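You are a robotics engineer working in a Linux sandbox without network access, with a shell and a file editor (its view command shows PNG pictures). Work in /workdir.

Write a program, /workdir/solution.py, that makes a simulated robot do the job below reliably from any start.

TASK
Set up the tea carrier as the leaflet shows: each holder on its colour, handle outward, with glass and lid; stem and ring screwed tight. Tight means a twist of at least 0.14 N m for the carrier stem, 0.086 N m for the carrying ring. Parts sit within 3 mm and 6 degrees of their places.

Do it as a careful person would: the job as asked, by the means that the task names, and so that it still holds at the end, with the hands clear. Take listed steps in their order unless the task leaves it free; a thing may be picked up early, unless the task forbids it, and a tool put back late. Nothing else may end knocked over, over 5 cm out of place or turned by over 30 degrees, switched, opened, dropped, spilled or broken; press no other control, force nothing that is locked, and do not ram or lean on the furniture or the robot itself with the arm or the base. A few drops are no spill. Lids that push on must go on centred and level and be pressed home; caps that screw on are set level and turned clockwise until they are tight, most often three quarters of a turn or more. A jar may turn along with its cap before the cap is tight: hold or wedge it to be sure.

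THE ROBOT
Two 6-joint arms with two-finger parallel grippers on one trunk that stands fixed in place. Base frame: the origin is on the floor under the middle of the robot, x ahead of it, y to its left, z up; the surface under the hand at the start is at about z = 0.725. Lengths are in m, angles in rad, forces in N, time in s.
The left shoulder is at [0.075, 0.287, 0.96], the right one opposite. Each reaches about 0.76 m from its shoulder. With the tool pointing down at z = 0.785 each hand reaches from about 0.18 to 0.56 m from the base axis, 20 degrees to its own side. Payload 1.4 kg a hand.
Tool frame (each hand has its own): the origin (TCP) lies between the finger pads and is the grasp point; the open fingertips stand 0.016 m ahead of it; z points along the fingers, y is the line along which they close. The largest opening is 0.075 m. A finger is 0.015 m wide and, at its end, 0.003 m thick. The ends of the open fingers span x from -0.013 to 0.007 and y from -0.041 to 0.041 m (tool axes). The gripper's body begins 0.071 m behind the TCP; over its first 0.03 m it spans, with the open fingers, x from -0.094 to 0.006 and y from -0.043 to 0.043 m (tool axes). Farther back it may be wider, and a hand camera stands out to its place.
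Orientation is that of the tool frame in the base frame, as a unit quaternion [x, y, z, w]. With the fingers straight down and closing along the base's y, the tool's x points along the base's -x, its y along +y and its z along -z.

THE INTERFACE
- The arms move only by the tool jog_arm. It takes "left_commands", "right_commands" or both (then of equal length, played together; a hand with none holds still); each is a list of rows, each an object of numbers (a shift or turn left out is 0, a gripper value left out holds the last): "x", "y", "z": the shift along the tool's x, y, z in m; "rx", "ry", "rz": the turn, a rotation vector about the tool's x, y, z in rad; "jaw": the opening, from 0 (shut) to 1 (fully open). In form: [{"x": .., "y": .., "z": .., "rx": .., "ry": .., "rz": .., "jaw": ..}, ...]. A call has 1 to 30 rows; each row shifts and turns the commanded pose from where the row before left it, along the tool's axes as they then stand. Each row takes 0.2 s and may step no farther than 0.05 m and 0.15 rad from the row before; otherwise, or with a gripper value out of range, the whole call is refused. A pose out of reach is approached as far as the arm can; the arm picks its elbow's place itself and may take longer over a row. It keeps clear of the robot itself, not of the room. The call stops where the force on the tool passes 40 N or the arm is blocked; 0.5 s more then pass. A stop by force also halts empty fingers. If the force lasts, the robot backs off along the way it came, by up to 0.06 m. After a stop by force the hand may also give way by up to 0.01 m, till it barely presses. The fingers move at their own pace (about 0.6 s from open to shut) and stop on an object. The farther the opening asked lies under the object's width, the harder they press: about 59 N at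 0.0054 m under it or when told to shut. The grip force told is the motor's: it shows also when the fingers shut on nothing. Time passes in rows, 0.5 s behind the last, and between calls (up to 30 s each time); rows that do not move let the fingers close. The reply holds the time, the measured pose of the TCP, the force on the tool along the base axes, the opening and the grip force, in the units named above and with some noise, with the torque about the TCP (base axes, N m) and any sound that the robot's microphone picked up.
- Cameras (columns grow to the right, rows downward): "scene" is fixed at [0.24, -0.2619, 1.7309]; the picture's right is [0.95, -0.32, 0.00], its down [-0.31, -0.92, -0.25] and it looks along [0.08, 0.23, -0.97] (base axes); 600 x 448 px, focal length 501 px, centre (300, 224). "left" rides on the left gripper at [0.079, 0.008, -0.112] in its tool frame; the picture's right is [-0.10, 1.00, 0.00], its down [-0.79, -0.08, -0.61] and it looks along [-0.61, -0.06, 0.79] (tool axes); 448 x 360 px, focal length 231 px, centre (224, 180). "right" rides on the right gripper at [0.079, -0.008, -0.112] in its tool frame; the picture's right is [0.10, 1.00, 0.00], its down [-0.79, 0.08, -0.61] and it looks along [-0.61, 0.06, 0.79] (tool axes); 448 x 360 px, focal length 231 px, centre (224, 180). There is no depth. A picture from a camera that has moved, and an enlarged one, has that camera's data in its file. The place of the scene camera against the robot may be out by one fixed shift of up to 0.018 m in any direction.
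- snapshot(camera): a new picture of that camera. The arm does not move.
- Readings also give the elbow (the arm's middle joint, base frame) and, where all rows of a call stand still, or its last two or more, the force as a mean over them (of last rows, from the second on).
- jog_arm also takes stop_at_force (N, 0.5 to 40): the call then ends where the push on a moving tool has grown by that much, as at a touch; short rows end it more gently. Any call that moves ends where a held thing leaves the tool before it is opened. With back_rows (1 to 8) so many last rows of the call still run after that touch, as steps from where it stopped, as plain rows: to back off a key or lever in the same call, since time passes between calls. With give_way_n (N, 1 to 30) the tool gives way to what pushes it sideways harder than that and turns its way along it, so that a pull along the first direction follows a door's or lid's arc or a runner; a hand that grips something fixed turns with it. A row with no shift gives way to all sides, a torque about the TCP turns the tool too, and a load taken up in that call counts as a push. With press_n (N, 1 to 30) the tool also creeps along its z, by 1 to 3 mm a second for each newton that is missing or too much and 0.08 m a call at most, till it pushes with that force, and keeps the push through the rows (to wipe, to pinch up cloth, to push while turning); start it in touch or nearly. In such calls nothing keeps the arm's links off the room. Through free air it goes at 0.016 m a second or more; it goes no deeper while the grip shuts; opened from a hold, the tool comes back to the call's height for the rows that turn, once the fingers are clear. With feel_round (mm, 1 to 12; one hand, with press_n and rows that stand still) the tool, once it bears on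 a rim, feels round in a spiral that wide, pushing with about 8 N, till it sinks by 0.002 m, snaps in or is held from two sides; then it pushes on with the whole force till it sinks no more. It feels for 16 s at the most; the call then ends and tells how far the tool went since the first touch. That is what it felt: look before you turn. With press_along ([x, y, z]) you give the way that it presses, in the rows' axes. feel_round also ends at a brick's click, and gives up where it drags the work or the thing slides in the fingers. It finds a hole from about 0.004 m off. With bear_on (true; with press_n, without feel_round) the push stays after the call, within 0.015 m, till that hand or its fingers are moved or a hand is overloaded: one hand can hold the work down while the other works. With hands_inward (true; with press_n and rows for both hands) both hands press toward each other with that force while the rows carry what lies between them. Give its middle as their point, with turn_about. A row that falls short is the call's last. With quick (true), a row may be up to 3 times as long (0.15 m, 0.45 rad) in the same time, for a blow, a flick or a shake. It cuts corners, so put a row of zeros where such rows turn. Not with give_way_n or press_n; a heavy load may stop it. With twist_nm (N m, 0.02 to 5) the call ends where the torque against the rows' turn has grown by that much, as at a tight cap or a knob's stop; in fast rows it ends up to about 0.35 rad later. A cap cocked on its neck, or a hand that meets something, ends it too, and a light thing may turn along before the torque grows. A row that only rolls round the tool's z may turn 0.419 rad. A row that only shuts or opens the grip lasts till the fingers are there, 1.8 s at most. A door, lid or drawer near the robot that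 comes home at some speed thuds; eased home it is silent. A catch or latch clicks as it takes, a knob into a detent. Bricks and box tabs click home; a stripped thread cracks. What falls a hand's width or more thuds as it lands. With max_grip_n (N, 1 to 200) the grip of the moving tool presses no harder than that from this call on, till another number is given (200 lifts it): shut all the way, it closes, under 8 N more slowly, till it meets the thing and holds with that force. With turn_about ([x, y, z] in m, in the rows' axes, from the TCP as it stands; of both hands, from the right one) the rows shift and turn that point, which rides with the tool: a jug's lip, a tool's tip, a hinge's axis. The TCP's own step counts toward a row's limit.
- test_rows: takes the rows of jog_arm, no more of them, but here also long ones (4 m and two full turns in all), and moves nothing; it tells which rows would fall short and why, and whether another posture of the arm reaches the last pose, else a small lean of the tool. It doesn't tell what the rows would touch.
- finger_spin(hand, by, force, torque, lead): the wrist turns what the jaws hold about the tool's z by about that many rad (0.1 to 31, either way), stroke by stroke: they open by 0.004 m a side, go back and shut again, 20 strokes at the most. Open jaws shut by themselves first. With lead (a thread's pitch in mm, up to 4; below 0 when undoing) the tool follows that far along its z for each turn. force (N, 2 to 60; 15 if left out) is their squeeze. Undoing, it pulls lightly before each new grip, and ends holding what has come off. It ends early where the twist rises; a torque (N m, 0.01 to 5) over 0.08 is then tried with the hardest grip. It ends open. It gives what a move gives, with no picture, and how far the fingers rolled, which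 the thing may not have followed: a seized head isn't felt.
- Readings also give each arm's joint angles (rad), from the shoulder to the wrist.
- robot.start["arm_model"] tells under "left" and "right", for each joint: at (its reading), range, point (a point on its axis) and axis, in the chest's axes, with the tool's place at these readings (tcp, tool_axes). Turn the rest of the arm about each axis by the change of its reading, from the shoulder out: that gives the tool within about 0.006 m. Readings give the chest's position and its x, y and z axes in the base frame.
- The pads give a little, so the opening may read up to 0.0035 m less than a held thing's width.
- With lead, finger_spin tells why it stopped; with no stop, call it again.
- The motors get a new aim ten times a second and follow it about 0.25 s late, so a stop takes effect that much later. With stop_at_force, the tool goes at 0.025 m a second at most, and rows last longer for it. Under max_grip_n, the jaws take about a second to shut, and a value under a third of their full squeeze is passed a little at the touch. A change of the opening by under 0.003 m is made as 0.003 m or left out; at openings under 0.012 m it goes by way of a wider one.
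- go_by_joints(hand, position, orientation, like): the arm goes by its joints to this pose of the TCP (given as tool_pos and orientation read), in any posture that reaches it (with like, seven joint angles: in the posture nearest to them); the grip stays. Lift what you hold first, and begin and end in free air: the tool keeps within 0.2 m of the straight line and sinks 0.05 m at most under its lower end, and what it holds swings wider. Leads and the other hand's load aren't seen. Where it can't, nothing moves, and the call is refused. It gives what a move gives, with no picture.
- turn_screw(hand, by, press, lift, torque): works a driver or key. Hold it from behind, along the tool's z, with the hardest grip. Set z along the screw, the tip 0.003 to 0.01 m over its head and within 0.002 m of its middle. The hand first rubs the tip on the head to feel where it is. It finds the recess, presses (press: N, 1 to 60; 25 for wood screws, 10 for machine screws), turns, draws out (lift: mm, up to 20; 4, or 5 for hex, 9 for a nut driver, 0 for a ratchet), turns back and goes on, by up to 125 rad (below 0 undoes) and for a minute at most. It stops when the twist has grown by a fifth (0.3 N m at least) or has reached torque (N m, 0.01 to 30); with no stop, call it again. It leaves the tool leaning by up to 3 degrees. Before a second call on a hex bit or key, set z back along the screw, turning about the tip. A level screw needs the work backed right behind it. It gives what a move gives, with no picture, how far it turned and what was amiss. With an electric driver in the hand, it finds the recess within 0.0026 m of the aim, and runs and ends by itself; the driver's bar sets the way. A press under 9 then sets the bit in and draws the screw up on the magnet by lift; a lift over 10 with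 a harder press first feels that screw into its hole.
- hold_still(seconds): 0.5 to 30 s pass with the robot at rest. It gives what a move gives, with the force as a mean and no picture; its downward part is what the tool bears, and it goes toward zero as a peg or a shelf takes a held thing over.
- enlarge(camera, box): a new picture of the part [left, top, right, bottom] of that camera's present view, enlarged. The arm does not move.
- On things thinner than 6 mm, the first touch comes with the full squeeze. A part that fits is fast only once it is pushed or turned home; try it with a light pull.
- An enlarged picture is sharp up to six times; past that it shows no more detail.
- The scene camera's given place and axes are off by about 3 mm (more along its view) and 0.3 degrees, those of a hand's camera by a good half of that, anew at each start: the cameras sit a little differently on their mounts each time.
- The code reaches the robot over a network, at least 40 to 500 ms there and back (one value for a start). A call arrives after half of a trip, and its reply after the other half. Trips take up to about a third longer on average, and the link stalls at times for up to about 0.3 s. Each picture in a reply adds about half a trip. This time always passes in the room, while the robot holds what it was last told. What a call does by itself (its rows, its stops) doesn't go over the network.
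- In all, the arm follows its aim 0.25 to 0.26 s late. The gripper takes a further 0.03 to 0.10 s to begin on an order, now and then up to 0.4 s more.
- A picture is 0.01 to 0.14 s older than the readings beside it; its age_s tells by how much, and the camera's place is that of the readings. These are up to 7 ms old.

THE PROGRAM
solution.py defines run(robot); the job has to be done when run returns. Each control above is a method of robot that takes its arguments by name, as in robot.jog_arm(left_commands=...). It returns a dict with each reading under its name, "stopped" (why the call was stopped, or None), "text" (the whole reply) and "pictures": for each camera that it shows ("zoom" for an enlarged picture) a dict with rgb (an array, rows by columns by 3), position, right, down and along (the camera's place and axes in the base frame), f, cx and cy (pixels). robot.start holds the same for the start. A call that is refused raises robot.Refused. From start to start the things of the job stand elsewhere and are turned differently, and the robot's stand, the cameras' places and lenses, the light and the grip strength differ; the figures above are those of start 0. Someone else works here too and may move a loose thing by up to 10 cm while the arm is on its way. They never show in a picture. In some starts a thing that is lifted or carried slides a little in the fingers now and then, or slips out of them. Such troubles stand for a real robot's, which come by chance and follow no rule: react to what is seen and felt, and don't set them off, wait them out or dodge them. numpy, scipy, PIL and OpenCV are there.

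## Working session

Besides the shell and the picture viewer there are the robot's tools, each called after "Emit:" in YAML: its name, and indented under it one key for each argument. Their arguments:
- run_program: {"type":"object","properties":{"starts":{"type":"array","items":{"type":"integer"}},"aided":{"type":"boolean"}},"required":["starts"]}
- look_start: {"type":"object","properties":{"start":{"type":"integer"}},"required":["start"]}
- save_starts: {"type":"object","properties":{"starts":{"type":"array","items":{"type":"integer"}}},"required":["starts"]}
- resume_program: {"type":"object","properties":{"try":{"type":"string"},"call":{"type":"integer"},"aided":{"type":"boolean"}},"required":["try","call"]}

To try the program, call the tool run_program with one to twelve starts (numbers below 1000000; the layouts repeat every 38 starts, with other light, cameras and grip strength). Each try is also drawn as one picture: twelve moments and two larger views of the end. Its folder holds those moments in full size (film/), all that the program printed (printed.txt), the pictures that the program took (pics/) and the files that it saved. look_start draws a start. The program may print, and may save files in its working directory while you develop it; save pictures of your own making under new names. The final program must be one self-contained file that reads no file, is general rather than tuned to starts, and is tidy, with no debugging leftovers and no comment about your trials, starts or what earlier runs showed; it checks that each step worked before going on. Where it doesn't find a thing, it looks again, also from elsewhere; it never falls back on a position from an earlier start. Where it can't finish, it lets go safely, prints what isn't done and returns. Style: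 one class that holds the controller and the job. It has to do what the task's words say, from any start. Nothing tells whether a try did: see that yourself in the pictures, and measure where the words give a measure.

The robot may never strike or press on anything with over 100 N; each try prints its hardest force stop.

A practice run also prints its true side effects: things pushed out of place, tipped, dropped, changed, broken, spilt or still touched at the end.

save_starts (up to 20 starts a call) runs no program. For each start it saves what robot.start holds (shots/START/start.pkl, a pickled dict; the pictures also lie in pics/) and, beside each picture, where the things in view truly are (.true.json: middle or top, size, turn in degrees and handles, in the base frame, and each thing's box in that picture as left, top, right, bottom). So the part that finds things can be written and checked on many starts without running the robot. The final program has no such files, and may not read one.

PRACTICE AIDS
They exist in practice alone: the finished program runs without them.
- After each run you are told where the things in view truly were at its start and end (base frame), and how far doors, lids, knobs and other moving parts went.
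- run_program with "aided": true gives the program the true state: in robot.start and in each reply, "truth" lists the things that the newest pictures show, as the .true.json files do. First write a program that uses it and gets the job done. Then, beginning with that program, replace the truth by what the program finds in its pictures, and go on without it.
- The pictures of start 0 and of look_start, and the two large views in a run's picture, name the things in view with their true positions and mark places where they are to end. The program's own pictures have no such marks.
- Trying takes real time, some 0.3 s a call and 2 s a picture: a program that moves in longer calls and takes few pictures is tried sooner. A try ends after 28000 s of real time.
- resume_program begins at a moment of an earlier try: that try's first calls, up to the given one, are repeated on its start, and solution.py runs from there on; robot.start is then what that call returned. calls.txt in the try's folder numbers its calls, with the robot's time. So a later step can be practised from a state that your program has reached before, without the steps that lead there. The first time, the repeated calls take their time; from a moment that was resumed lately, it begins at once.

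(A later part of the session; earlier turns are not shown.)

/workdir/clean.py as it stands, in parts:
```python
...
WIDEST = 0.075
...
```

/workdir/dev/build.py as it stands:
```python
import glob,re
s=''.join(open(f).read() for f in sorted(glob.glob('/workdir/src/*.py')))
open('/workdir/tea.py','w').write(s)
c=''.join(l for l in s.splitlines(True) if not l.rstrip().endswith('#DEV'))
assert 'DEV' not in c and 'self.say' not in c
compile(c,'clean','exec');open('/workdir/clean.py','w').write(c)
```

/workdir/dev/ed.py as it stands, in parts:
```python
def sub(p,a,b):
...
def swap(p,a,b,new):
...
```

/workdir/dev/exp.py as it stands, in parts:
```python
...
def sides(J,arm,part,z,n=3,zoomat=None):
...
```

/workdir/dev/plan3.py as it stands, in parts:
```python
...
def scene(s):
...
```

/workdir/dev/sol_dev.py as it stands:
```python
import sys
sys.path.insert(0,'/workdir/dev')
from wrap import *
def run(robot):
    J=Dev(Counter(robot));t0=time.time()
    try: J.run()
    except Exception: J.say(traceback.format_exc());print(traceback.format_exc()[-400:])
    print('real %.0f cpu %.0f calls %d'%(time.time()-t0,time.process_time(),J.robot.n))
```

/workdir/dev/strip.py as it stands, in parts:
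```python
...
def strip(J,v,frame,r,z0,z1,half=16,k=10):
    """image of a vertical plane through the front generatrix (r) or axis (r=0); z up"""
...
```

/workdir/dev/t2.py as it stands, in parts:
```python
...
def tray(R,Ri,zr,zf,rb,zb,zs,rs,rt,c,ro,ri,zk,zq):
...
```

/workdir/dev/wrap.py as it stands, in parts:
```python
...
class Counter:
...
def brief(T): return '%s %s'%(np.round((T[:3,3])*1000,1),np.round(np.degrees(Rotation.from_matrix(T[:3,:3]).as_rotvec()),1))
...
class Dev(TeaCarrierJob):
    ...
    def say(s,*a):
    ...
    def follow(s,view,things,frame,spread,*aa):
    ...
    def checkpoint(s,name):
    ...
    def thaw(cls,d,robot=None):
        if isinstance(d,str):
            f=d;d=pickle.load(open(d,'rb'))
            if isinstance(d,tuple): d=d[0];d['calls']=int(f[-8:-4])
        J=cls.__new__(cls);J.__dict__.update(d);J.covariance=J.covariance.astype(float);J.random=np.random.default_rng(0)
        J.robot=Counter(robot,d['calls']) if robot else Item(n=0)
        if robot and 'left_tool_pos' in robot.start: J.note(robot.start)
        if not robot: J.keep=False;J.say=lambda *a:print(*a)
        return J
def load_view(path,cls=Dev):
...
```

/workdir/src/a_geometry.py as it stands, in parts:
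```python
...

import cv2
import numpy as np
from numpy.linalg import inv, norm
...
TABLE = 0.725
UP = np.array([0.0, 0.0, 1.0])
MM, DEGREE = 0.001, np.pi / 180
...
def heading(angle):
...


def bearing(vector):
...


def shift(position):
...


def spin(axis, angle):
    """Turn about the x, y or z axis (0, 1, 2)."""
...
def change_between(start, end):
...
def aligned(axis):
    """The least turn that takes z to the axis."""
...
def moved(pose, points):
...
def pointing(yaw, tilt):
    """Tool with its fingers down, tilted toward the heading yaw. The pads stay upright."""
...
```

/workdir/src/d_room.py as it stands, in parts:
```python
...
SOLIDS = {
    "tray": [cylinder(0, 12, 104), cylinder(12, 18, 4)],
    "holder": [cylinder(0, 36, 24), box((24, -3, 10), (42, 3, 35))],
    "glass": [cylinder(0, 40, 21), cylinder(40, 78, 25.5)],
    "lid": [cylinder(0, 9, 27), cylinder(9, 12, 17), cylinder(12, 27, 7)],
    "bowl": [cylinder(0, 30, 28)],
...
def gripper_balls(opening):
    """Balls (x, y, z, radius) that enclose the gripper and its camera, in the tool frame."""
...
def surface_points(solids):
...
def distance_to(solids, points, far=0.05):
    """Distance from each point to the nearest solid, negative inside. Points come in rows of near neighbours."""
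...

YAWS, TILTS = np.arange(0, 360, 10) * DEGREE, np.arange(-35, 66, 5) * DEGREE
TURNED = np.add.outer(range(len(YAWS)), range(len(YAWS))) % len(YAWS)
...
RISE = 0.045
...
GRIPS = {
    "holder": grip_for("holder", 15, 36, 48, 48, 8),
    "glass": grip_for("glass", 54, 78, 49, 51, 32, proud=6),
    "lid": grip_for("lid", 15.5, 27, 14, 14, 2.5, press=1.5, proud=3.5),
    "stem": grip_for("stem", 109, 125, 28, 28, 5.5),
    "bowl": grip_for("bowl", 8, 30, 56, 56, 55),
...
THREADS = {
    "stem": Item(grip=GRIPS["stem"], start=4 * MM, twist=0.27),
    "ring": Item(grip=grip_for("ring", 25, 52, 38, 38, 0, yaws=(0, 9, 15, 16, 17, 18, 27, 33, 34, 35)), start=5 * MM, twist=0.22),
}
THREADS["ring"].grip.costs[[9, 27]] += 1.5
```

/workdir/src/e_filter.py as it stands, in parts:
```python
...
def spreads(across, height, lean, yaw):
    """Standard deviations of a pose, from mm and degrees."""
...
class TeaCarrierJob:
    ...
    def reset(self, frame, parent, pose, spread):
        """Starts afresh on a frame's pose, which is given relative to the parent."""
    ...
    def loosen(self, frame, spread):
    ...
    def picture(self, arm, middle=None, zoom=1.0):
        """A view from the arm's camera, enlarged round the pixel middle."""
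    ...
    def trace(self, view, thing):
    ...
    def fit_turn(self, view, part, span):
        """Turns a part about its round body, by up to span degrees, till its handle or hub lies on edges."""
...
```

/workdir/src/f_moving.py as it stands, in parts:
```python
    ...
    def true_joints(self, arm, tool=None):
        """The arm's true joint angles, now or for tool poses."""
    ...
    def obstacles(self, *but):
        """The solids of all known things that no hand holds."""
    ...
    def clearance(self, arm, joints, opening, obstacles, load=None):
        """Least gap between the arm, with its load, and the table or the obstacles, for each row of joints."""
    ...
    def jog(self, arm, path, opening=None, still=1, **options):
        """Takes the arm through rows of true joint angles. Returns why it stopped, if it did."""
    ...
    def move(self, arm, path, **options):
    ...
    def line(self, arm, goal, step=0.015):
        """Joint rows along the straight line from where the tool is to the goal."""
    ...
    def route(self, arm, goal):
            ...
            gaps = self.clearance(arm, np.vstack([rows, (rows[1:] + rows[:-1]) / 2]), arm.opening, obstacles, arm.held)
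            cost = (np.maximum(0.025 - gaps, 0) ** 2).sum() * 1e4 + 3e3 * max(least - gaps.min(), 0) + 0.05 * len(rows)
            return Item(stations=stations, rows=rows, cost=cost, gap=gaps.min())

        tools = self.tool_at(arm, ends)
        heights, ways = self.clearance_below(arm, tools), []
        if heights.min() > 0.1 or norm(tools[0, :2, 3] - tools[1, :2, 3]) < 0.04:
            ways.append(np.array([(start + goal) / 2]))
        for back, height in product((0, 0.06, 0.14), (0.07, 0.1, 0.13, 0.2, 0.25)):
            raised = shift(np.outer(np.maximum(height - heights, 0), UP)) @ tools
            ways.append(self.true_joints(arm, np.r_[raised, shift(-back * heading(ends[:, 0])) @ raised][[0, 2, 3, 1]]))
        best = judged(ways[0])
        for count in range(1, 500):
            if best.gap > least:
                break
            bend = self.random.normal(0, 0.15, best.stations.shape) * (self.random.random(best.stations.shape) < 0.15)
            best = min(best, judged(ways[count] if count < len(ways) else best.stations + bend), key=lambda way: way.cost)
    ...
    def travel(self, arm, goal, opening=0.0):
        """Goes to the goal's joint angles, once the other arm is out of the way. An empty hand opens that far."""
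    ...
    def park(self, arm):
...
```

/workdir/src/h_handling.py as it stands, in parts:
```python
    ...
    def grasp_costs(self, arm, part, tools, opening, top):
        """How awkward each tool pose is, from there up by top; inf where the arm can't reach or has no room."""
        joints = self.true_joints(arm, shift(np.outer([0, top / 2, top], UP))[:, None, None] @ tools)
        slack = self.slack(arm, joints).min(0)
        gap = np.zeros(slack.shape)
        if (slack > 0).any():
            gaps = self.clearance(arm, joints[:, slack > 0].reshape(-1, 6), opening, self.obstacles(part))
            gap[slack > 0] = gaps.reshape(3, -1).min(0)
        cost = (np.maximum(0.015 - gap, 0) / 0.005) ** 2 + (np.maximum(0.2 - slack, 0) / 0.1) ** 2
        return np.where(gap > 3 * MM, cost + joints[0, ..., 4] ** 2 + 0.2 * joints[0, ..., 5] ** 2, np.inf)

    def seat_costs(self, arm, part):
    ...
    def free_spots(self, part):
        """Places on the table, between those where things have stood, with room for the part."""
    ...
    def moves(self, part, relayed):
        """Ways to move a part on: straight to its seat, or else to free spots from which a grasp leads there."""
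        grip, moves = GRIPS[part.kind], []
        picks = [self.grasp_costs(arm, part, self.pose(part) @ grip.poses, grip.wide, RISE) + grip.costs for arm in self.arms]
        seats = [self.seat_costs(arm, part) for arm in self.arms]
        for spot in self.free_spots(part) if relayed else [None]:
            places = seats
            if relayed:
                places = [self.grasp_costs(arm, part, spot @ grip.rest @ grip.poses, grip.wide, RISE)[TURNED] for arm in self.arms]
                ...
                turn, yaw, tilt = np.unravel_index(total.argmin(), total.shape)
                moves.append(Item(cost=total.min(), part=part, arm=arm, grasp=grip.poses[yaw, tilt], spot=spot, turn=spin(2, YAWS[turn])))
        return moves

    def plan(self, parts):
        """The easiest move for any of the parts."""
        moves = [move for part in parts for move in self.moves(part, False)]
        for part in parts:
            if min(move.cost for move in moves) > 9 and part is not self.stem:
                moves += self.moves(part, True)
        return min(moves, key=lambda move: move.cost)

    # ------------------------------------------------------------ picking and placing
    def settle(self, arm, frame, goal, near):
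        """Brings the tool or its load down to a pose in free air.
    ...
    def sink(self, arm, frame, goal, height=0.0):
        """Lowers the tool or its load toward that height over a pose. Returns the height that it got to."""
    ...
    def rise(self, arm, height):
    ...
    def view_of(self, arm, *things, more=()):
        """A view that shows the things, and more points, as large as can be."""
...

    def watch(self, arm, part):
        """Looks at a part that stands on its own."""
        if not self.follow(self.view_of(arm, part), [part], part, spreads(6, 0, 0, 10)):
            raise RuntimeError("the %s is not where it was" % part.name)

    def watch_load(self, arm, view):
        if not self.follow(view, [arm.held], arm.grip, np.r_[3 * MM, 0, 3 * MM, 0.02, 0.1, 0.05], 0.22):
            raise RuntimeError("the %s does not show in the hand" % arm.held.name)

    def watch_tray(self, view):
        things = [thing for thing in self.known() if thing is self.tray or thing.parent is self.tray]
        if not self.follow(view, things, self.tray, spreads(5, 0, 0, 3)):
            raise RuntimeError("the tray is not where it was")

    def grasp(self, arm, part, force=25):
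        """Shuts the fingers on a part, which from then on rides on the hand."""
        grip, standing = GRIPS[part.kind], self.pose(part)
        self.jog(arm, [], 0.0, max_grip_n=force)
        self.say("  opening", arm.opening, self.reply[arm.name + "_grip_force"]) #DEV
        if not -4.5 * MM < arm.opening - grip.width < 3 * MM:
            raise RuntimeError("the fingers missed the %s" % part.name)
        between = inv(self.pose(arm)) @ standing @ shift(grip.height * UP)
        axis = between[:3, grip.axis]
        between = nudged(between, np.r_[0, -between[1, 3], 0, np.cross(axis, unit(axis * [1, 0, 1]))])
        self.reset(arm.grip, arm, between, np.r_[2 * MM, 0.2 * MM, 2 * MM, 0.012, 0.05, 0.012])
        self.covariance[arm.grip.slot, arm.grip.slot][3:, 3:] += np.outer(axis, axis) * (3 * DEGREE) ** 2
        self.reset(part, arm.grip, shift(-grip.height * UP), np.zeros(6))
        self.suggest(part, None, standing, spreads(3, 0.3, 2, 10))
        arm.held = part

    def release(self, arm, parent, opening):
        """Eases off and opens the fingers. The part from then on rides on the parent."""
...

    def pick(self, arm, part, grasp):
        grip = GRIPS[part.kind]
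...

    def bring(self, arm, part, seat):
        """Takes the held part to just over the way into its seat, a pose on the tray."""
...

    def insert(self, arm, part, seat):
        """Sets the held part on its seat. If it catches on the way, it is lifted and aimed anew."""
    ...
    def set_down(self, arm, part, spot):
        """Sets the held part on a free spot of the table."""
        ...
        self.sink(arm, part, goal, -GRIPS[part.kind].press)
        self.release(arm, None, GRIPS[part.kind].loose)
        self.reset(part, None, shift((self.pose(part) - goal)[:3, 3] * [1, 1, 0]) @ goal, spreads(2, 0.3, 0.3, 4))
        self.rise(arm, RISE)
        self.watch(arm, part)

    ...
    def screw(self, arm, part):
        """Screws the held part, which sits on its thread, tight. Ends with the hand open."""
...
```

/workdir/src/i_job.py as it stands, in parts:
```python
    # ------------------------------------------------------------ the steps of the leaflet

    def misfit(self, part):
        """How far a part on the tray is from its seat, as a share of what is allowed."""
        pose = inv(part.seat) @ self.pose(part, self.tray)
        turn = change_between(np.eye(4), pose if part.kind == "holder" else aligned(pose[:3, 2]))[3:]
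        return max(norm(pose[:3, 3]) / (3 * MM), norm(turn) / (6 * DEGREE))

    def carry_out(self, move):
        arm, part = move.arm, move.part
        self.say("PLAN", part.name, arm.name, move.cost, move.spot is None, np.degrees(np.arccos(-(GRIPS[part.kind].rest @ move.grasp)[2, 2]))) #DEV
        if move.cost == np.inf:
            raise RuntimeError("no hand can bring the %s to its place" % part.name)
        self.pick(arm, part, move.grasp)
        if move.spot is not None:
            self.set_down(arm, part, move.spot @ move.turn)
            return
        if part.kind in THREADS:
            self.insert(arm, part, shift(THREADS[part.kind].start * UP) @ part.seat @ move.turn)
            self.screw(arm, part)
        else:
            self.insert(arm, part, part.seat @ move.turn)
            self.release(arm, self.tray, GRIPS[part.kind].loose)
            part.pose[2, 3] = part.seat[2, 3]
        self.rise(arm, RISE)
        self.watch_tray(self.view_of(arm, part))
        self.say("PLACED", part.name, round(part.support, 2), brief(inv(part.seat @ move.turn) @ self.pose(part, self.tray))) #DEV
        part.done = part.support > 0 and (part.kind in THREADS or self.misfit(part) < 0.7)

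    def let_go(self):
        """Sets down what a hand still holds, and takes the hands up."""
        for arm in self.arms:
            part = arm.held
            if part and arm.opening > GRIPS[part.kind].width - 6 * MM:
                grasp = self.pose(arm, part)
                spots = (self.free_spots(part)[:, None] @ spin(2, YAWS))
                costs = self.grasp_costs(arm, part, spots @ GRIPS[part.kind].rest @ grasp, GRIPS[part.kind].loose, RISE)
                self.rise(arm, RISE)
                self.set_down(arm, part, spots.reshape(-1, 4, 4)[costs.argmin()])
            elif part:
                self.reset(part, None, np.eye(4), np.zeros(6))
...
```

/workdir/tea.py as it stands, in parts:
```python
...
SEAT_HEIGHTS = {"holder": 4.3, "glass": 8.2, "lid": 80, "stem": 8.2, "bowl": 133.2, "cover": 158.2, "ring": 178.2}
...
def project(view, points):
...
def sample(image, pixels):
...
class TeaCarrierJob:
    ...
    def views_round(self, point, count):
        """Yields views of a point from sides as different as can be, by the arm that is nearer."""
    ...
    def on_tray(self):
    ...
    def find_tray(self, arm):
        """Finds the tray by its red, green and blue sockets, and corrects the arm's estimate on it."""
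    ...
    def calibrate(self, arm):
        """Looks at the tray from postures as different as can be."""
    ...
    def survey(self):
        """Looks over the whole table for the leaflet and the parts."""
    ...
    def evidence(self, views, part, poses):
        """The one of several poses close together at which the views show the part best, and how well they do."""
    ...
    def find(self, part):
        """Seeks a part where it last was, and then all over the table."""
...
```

```bash
cd /workdir/dev; python - <<'E'
from ed import *
sub('d_room.py','np.arange(-35, 66, 5)','np.arange(-40, 66, 5)')
sub('d_room.py','''THREADS["ring"].grip.costs[[9, 27]] += 1.5
''','''THREADS["ring"].grip.costs[[9, 27]] += 1.5
# A part that no grasp reaches is dragged with shut fingers, hooked into it or pressed on it down to this height (mm).
DRAG_HEIGHTS = {"holder": 25, "lid": 21, "bowl": 19, "cover": 14, "ring": -1}
DRAG_TOOLS = np.array([pointing(yaw, tilt) @ spin(2, roll) @ shift((0.003, 0, -0.016))
                       for yaw, tilt, roll in product(YAWS, np.arange(5, 80, 10) * DEGREE, YAWS[::3])])
DRAG_TOOLS[:, 2, 3] += 0.01 * abs(DRAG_TOOLS[:, 2, 0]) + 0.003 * abs(DRAG_TOOLS[:, 2, 1])


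''')
sub('f_moving.py','(0.07, 0.1, 0.13, 0.2, 0.25)','(0.085, 0.11, 0.14, 0.2, 0.25)')
sub('h_handling.py','''        cost = (np.maximum(0.015 - gap, 0) / 0.005) ** 2 + (np.maximum(0.2 - slack, 0) / 0.1) ** 2
        return np.where(gap > 3 * MM, cost + joints[0, ..., 4] ** 2 + 0.2 * joints[0, ..., 5] ** 2, np.inf)
''','''        stretch = -0.53 - joints[..., 2].min(0)
        strains = np.maximum([(0.015 - gap) / 0.005, (0.2 - slack) / 0.1, stretch / 0.3], 0)
        return np.where(gap > 3 * MM, (strains ** 2).sum(0) + joints[0, ..., 4] ** 2 + 0.2 * joints[0, ..., 5] ** 2, np.inf)

    def pick_costs(self, arm, part, pose):
        """How awkward each grasp of a part at this pose is. The fingers must close about level."""
        grip = GRIPS[part.kind]
        tools = pose @ grip.poses
        slope = abs(tools[..., 2, 1])
        return self.grasp_costs(arm, part, tools, grip.wide, RISE) + np.where(slope < 0.3, grip.costs + (slope / 0.12) ** 2, np.inf)
''')
sub('h_handling.py','''[self.grasp_costs(arm, part, self.pose(part) @ grip.poses, grip.wide, RISE) + grip.costs for arm in self.arms]''','''[self.pick_costs(arm, part, self.pose(part)) for arm in self.arms]''')
sub('h_handling.py','''    def plan(self, parts):
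        """The easiest move for any of the parts."""
        moves = [move for part in parts for move in self.moves(part, False)]
        for part in parts:
            if min(move.cost for move in moves) > 9 and part is not self.stem:
                moves += self.moves(part, True)
        return min(moves, key=lambda move: move.cost)
''','''    def drags(self, part):
        """Ways to drag a part a little toward the tray, where it may be grasped."""
        pose, others, moves = self.pose(part), self.obstacles(part), []
        corners = moved(pose, surface_points(SOLIDS[part.kind]))
        middle = moved(pose @ inv(GRIPS[part.kind].rest), np.zeros(3))
        tools = shift(np.r_[middle[:2], TABLE + DRAG_HEIGHTS[part.kind] * MM]) @ DRAG_TOOLS
        balls = gripper_balls(0.0)[gripper_balls(0.0)[:, 2] < -5 * MM]
        own = [Item(pose=pose @ solid.pose, half=solid.half) for solid in SOLIDS[part.kind]]
        tools = tools[(distance_to(own, moved(tools, balls[:, :3])) - balls[:, 3]).min(1) > 0][None]
        for arm in self.arms:
            start = self.grasp_costs(arm, part, tools, 0.0, RISE)[0] + (np.arccos(-tools[0, :, 2, 2]) / 0.4) ** 2
            best = tools[:, np.argsort(start)[:40]]
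            for angle in np.linspace(-1.5, 1.5, 7) if start.min() < np.inf else ():
                way = 0.055 * heading(bearing(self.pose(self.tray)[:3, 3] - middle) + angle)
                if distance_to(others, corners + np.linspace(way / 5, way, 5)[:, None]).min() > 4 * MM:
                    total = np.sort(start)[:40] + self.grasp_costs(arm, part, shift(way) @ best, 0.0, RISE)[0]
                    onward = min(30, *(self.pick_costs(hand, part, shift(way) @ pose).min() for hand in self.arms))
                    moves.append(Item(cost=12 + total.min() / 3 + onward + abs(angle), part=part, arm=arm, way=way,
                                      grasp=inv(pose) @ best[0, total.argmin()]))
        return moves

    def plan(self, parts):
        """The easiest move for any of the parts."""
        moves = [move for part in parts for move in self.moves(part, False)]
        for part in parts:
            if min(move.cost for move in moves) > 9 and part is not self.stem:
                moves += self.moves(part, True)
        for part in parts:
            if min(move.cost for move in moves) > 25 and part.kind in DRAG_HEIGHTS and part.parent is None:
                moves += self.drags(part)
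        return min(moves, key=lambda move: move.cost)
''')
sub('h_handling.py','''                moves.append(Item(cost=total.min(), part=part, arm=arm, grasp=grip.poses[yaw, tilt], spot=spot, turn=spin(2, YAWS[turn])))''',
'''                moves.append(Item(cost=total.min(), part=part, arm=arm, grasp=grip.poses[yaw, tilt], way=None, spot=spot,
                                  turn=spin(2, YAWS[turn])))''')
swap('h_handling.py','    def watch(self','    def grasp(self','''    def watch(self, arm, part):
        """Looks at a part that stands on its own."""
        view = self.view_of(arm, part)
        part.found = self.follow(view, [part], part, spreads(6, 0, 0, 10), 3)
        if not part.found:
            raise RuntimeError("the %s is not where it was" % part.name)
        self.fit_turn(view, part, 180)

    def watch_neighbours(self, arm):
        """Checks that the loose parts in plain view near the hand still stand where they were."""
        view = self.picture(arm)
        for part in self.parts:
            pose = self.pose(part)
            if part.found and part.parent is None and part is not self.stem and norm((pose - self.pose(arm))[:2, 3]) < 0.2:
                plain = sample(view.free, project(view, moved(pose, surface_points(SOLIDS[part.kind])))).mean() > 0.9
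                if plain and len(self.trace(view, part).points) > 80 and self.evidence([view], part, [pose]).merit < 0.22:
                    part.found = False
                    raise RuntimeError("the %s is not where it was" % part.name)

    def watch_load(self, arm, view):
        if not self.follow(view, [arm.held], arm.grip, np.r_[3 * MM, 0, 3 * MM, 0.02, 0.1, 0.05], 3, 0.2):
            raise RuntimeError("the %s does not show in the hand" % arm.held.name)
        self.fit_turn(view, arm.held, 20)

    def watch_tray(self, view):
        if not self.follow(view, self.on_tray(), self.tray, spreads(5, 0, 0, 3), 0):
            self.loosen(self.tray, spreads(40, 0, 0, 20))
            raise RuntimeError("the tray is not where it was")

''')
swap('h_handling.py','    def pick(self','    def bring(self','''    def approach(self, arm, part, grasp, opening):
        """Takes the hand over a pose on a part and looks. Returns whether the part is as it was planned for."""
        planned = self.pose(part) @ grasp
        self.travel(arm, self.true_joints(arm, shift(RISE * UP) @ planned), opening)
        self.watch(arm, part)
        self.watch_neighbours(arm)
        change = change_between(planned, self.pose(part) @ grasp)
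        return norm(change[:3]) < 8 * MM and norm(change[3:]) < 7 * DEGREE

    def drag(self, arm, part, grasp, way):
        """Drags a part over the table with the shut fingers."""
        goal = self.pose(part) @ grasp
        self.settle(arm, arm, shift(0.018 * UP) @ goal, 2 * MM)
        self.sink(arm, arm, goal)
        part.found = False
        self.move(arm, self.line(arm, shift(way) @ goal, 4 * MM))
        self.rise(arm, RISE)
        self.reset(part, None, shift(way) @ self.pose(part), np.zeros(6))

    def pick(self, arm, part, grasp):
        """Takes a part from just under the hand, and checks that it has come along."""
        grip = GRIPS[part.kind]
        self.settle(arm, arm, shift(grip.hover * UP) @ self.pose(part) @ grasp, 1.2 * MM)
        self.watch(arm, part)
        self.move(arm, self.line(arm, self.pose(part) @ grasp, 4 * MM))
        self.say("  at", change_between(self.pose(part) @ grasp, self.pose(arm)) * [1e3, 1e3, 1e3, 57, 57, 57]) #DEV
        seated = norm(self.pose(part, self.tray)[:2, 3]) < 0.08
        self.grasp(arm, part)
        self.rise(arm, max(RISE, seated * (grip.depth + 0.02)))
        self.watch_load(arm, self.view_of(arm, part))

''')
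sub('h_handling.py','''            raise RuntimeError("the fingers missed the %s" % part.name)''','''            part.found = False
            self.jog(arm, [], grip.wide)
            raise RuntimeError("the fingers missed the %s" % part.name)''')
sub('h_handling.py','''        self.release(arm, None, GRIPS[part.kind].loose)
        self.reset(part, None, shift((self.pose(part) - goal)[:3, 3] * [1, 1, 0]) @ goal, spreads(2, 0.3, 0.3, 4))
''','''        self.release(arm, None, GRIPS[part.kind].loose)
        self.reset(part, None, shift((self.pose(part) - goal)[:3, 3] * [1, 1, 0]) @ goal, spreads(2, 0.3, 0.3, 4))
''')
open('/workdir/src/i_job.py','w').write('''    # ------------------------------------------------------------ the steps of the leaflet

    def judge(self, part):
        """Marks a part as done if it shows on its seat. After a few tries the whole tolerance is granted."""
        pose = inv(part.seat) @ self.pose(part, self.tray)
        turn = change_between(np.eye(4), pose if part.kind == "holder" else aligned(pose[:3, 2]))[3:]
        misfit = max(norm(pose[:3, 3]) / (3 * MM), norm(turn) / (6 * DEGREE))
        part.found = part.support > 0
        part.done = part.found and (part.kind in THREADS or misfit < np.interp(part.tries, (2, 5), (0.6, 1)))
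        self.say("JUDGED", part.name, part.done, round(part.support, 2), brief(pose), round(misfit, 2)) #DEV

    def carry_out(self, move):
        """Makes a planned move, unless a close look at the part calls for a new plan."""
        arm, part, grip = move.arm, move.part, GRIPS[move.part.kind]
        self.say("PLAN", part.name, arm.name, move.cost, "DRAG" if move.way is not None else move.spot is None, np.degrees(np.arccos(-(self.pose(part) @ move.grasp)[2, 2]))) #DEV
        if move.cost == np.inf:
            part.found = False
            raise RuntimeError("no hand can bring the %s to its place" % part.name)
        if not self.approach(arm, part, move.grasp, grip.wide if move.way is None else 0.0):
            return
        if move.way is not None:
            return self.drag(arm, part, move.grasp, move.way)
        self.pick(arm, part, move.grasp)
        if move.spot is not None:
            return self.set_down(arm, part, move.spot @ move.turn)
        part.tries += 1
        if part.kind in THREADS:
            self.insert(arm, part, shift(THREADS[part.kind].start * UP) @ part.seat @ move.turn)
            self.screw(arm, part)
        else:
            self.insert(arm, part, part.seat @ move.turn)
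            self.release(arm, self.tray, grip.loose)
            part.pose[2, 3] = part.seat[2, 3]
        self.rise(arm, RISE)
        view = self.view_of(arm, part)
        self.watch_tray(view)
        self.fit_turn(view, part, 30)
        self.judge(part)

    def inspect(self, parts):
        """Judges parts on the tray anew, from several sides."""
        supports = np.zeros(len(parts))
        for part in parts:
            self.loosen(part, spreads(1, 1, 1, 1))
        for view in self.views_round(moved(self.pose(self.tray), parts[0].seat[2, 3] * UP), 3):
            self.watch_tray(view)
            supports = np.maximum(supports, [part.support for part in parts])
            for part in parts:
                self.fit_turn(view, part, 30)
        for part, part.support in zip(parts, supports):
            self.judge(part)

    def let_go(self):
        """Sets down what a hand still holds, and takes the hands up."""
        for arm in self.arms:
            part = arm.held
            if part:
                self.jog(arm, [], 0.0)
                if arm.opening < GRIPS[part.kind].width - 6 * MM:
                    self.reset(part, None, self.pose(part), np.zeros(6))
                    arm.held, part.found = None, False
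            if not arm.parked and self.clearance(arm, self.true_joints(arm)[None], arm.opening, self.obstacles(), arm.held) < 0.03:
                self.jog(arm, self.line(arm, shift(RISE * UP) @ self.pose(arm)))
            if arm.held:
                spots = (self.free_spots(part)[:, None] @ spin(2, YAWS)).reshape(1, -1, 4, 4)
                tools = spots @ GRIPS[part.kind].rest @ self.pose(arm, part)
                costs = self.grasp_costs(arm, part, tools, GRIPS[part.kind].loose, RISE)
                self.set_down(arm, part, spots[0, np.argmin(costs + 10 * norm((spots - self.pose(part))[..., :2, 3], axis=-1))])

    def complete(self, parts):
        """Does one step of the leaflet and inspects it. After a mishap it lets go, looks anew and goes on."""
        troubled = False
        for _ in range(4 * len(parts) + 12):
            todo = [part for part in parts if not part.done]
            try:
                if troubled:
                    self.let_go()
                    self.find_tray(self.arms[0])
                    troubled = False
                for part in self.parts:
                    if not part.found:
                        self.find(part)
                if todo:
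                    astray = [part for part in todo if norm(self.pose(part, self.tray)[:2, 3]) < 0.12]
                    self.carry_out(self.plan(astray or todo))
                else:
                    self.inspect(parts)
                    if all(part.done for part in parts):
                        return
            except (RuntimeError, self.robot.Refused) as mishap:
                print("Mishap:", mishap)
                self.say("MISHAP", mishap) #DEV
                troubled = True
        raise LookupError("the step with the %s could not be finished" % parts[0].kind)

    def get_bearings(self):
        if self.tray.found: return #DEV
        for arm in self.arms:
            self.find_tray(arm)
            self.calibrate(arm)
        self.survey()

    def work(self):
        self.get_bearings()
        for kind in SEAT_HEIGHTS:
            self.checkpoint(kind) #DEV
            if all(part.done for part in self.parts if part.kind == kind): continue #DEV
            self.complete([part for part in self.parts if part.kind == kind])

    def withdraw(self):
        self.let_go()
        for arm in self.arms:
            self.park(arm)

    def run(self):
        for phase in (self.work, self.withdraw):
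            try:
                phase()
            except (RuntimeError, LookupError, self.robot.Refused) as mishap:
                print("Stopped:", mishap)
                self.say("STOPPED", traceback.format_exc()) #DEV
        print("Not done:", ", ".join(part.name for part in self.parts if not part.done) or "nothing")


''')
sub('a_geometry.py','import cv2\n','import traceback #DEV\nimport cv2\n')
E
sed -i "s/^def inspect_dev.*//; /^    arm=J.arms\[int(p\[1\]<0)\]/,\$d" wrap.py; sed -i 's/^        return J$/        for t in J.things: t.tries=getattr(t,"tries",0)\n        return J/' wrap.py; tail -5 wrap.py; python build.py
cat > t23.py <<'E'
from plan3 import *
def show(J,m):
    T=J.pose(m.part)@m.grasp;print(m.part.name,m.arm.name,'%.1f'%m.cost,m.way,brief(T),'tilt %.0f'%np.degrees(np.arccos(-T[2,2])),J.true_joints(m.arm,T))
J=scene(12);p=min([p for p in J.parts if p.found and p.kind=='holder'],key=lambda p:J.pose(p)[0,3])
for q in J.parts[:5]:
    if q is not p: J.reset(q,J.tray,q.seat,np.zeros(6))
t0=time.time();show(J,J.plan([p]));show(J,min(J.drags(p),key=lambda m:m.cost));print(time.time()-t0)
J=Dev.thaw('/workdir/runs/026_start8/cp_ring.pkl');show(J,J.plan([J.ring]))
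J=scene(19);p=max([p for p in J.parts if p.found],key=lambda p:J.pose(p)[0,3]);show(J,J.plan([p]))
E
python t23.py
```

```text
        return J
def load_view(path,cls=Dev):
    d,name,pic=pickle.load(open(path,'rb'));J=cls.thaw(d);pic['rgb']=cv2.imdecode(pic['rgb'],1)
    return J,J.make_view([a for a in J.arms if a.name==name][0],pic)

holder for the yellow place left 13.0 [ 0.04 -0.04 -0.  ] [197.3 281.2 768.8] [ -56.5 -155.2    3.8] tilt 15 [-0.25  0.35  0.93 -1.02 -0.02 -0.45]
holder for the yellow place left 13.0 [ 0.04 -0.04 -0.  ] [197.3 281.2 768.8] [ -56.5 -155.2    3.8] tilt 15 [-0.25  0.35  0.93 -1.02 -0.02 -0.45]
19.810543298721313
ring right 14.4 [0.05 0.01 0.  ] [ 197.8 -227.4  742.3] [ -89.9 -128.4   14.7] tilt 25 [ 0.09  0.53  0.88 -0.99  0.12 -1.29]
lid for the red place left 17.8 [-0.04 -0.03 -0.  ] [778.6 261.2 757.6] [100.7  84.5  44. ] tilt 55 [-0.1   1.48 -0.88 -1.56 -0.06 -1.61]
```

```bash
cd /workdir/dev; cat > inj.py <<'E'
from wrap import *
def guarded(J,f,n=4):
    for _ in range(n):
        try:
            if f(): return
        except (RuntimeError,J.robot.Refused) as e: J.say('MISHAP',e);J.let_go()
def take(J,part):
    def f():
        if not part.found: J.find(part)
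        m=min(J.moves(part,False)+J.moves(part,True),key=lambda m:m.cost)
        if J.approach(m.arm,part,m.grasp,GRIPS[part.kind].wide): J.pick(m.arm,part,m.grasp);return True
    guarded(J,f);return [a for a in J.arms if a.held][0]
def spill(J,part,lean,height=.03,where=None):
    "dev only: let a held part fall, leaning"
    arm=take(J,part);g=GRIPS[part.kind];spots=J.free_spots(part) if where is None else where[None]
    C=(spots[:,None,None]@spin(2,YAWS)[:,None]@spin(1,np.array([-lean,lean])*DEGREE)@g.rest@inv(aligned(UP))).reshape(-1,4,4)
    grasp=J.pose(arm,part);C=C@spin(2,np.pi/2-bearing(grasp[:3,1]))
    C[:,2,3]+=spots[0,2,3]+height-moved(C,surface_points(SOLIDS[part.kind]))[...,2].min(-1)
    c=J.grasp_costs(arm,part,(C@grasp)[None],g.wide,RISE)[0];c=c+5*norm(C[:,:2,3]-[.42,0],axis=1)-40*np.minimum(distance_to(J.obstacles(part),C[:,None,:3,3]*[1,1,0]+[0,0,TABLE+.01],.1)[:,0],.1)*(where is None)
    J.say('SPILL',part.name,c.min(),brief(C[c.argmin()]));J.travel(arm,J.true_joints(arm,C[c.argmin()]@grasp));J.jog(arm,[],WIDEST,still=5);J.let_go()
def upright(J,part):
    def f():
        if not part.found: J.find(part)
        ms=J.moves(part,True);m=min(ms,key=lambda m:m.cost)
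        if m.cost>25 and part.kind in DRAG_HEIGHTS: m=min(ms+J.drags(part),key=lambda m:m.cost)
        P=J.pose(part);J.carry_out(m)
        return m.way is None and part.found and norm((J.pose(part)-P)[:2,3])>.025
    guarded(J,f,6);J.say('UPRIGHT',part.name,part.found,brief(J.pose(part)))
def test(J,s):
    J.get_bearings();J.checkpoint('holder');K=lambda k:[p for p in J.parts if p.kind==k];near=lambda k,n=0:sorted(K(k),key=lambda p:norm(J.pose(p)[:2,3]-[.36,0]))[n]
    if s in(12,15,4): J.complete(K('holder'))
    if s==19: upright(J,max(K('lid'),key=lambda p:J.pose(p)[0,3]))
    if s==8: upright(J,J.ring)
    if s==16:
        for n,l in((0,50),(1,0)): p=near('glass',n);spill(J,p,l,.02 if l else .07);upright(J,p)
    if s==17:
        p=near('holder');spill(J,p,65,.01);J.checkpoint('spilt');upright(J,p)
        p=near('holder',1);spill(J,p,0,.06,J.pose(J.tray)@shift((.05,.03,0)));upright(J,p)
    if s==18:
        p=near('lid');spill(J,p,0,.07,J.pose(J.tray)@shift((.09,.03,0)));upright(J,p)
        p=near('lid',1);spill(J,p,10,.08);upright(J,p)
    if s==0: spill(J,J.stem,0,.04);J.checkpoint('spilt');J.complete([J.stem])
    if s==1:
        for k in('bowl','cover','ring'): p=K(k)[0];spill(J,p,0,.07,J.pose(J.tray)@shift((-.1,.0,0)) if k!='bowl' else None);upright(J,p)
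E
cat > ../solution.py <<'E'
import sys
sys.path.insert(0,'/workdir/dev')
from inj import *
def run(robot):
    J=Dev(Counter(robot));t0=time.time()
    try: test(J,int(os.getcwd().split('start')[-1]));J.withdraw()
    except Exception: J.say('CRASH',traceback.format_exc());print(traceback.format_exc()[-300:])
    print('real %.0f cpu %.0f calls %d'%(time.time()-t0,time.process_time(),J.robot.n))
E
cat > up.py <<'E'
"upper-case log lines"
import sys,glob,re
for run in sorted(glob.glob('/workdir/runs/%s*'%sys.argv[1].replace('_','_start')),key=lambda r:int(r.split('start')[-1])):
    print('==',run[14:])
    for l in open(run+'/log.txt'):
        l=re.sub(r'(\.\d\d)\d+',r'\1',re.sub(' +',' ',l.strip()).replace('[ ','[').replace(' ]',']')).replace(' for the','').replace(' place','');w=l.split()
        if len(w)>2 and w[2].isupper() and w[2] not in sys.argv[2:]+['CHECKPOINT','STROKE']: print(w[0],' '.join(w[2:])[:150])
E
```

```text
(no output)
```

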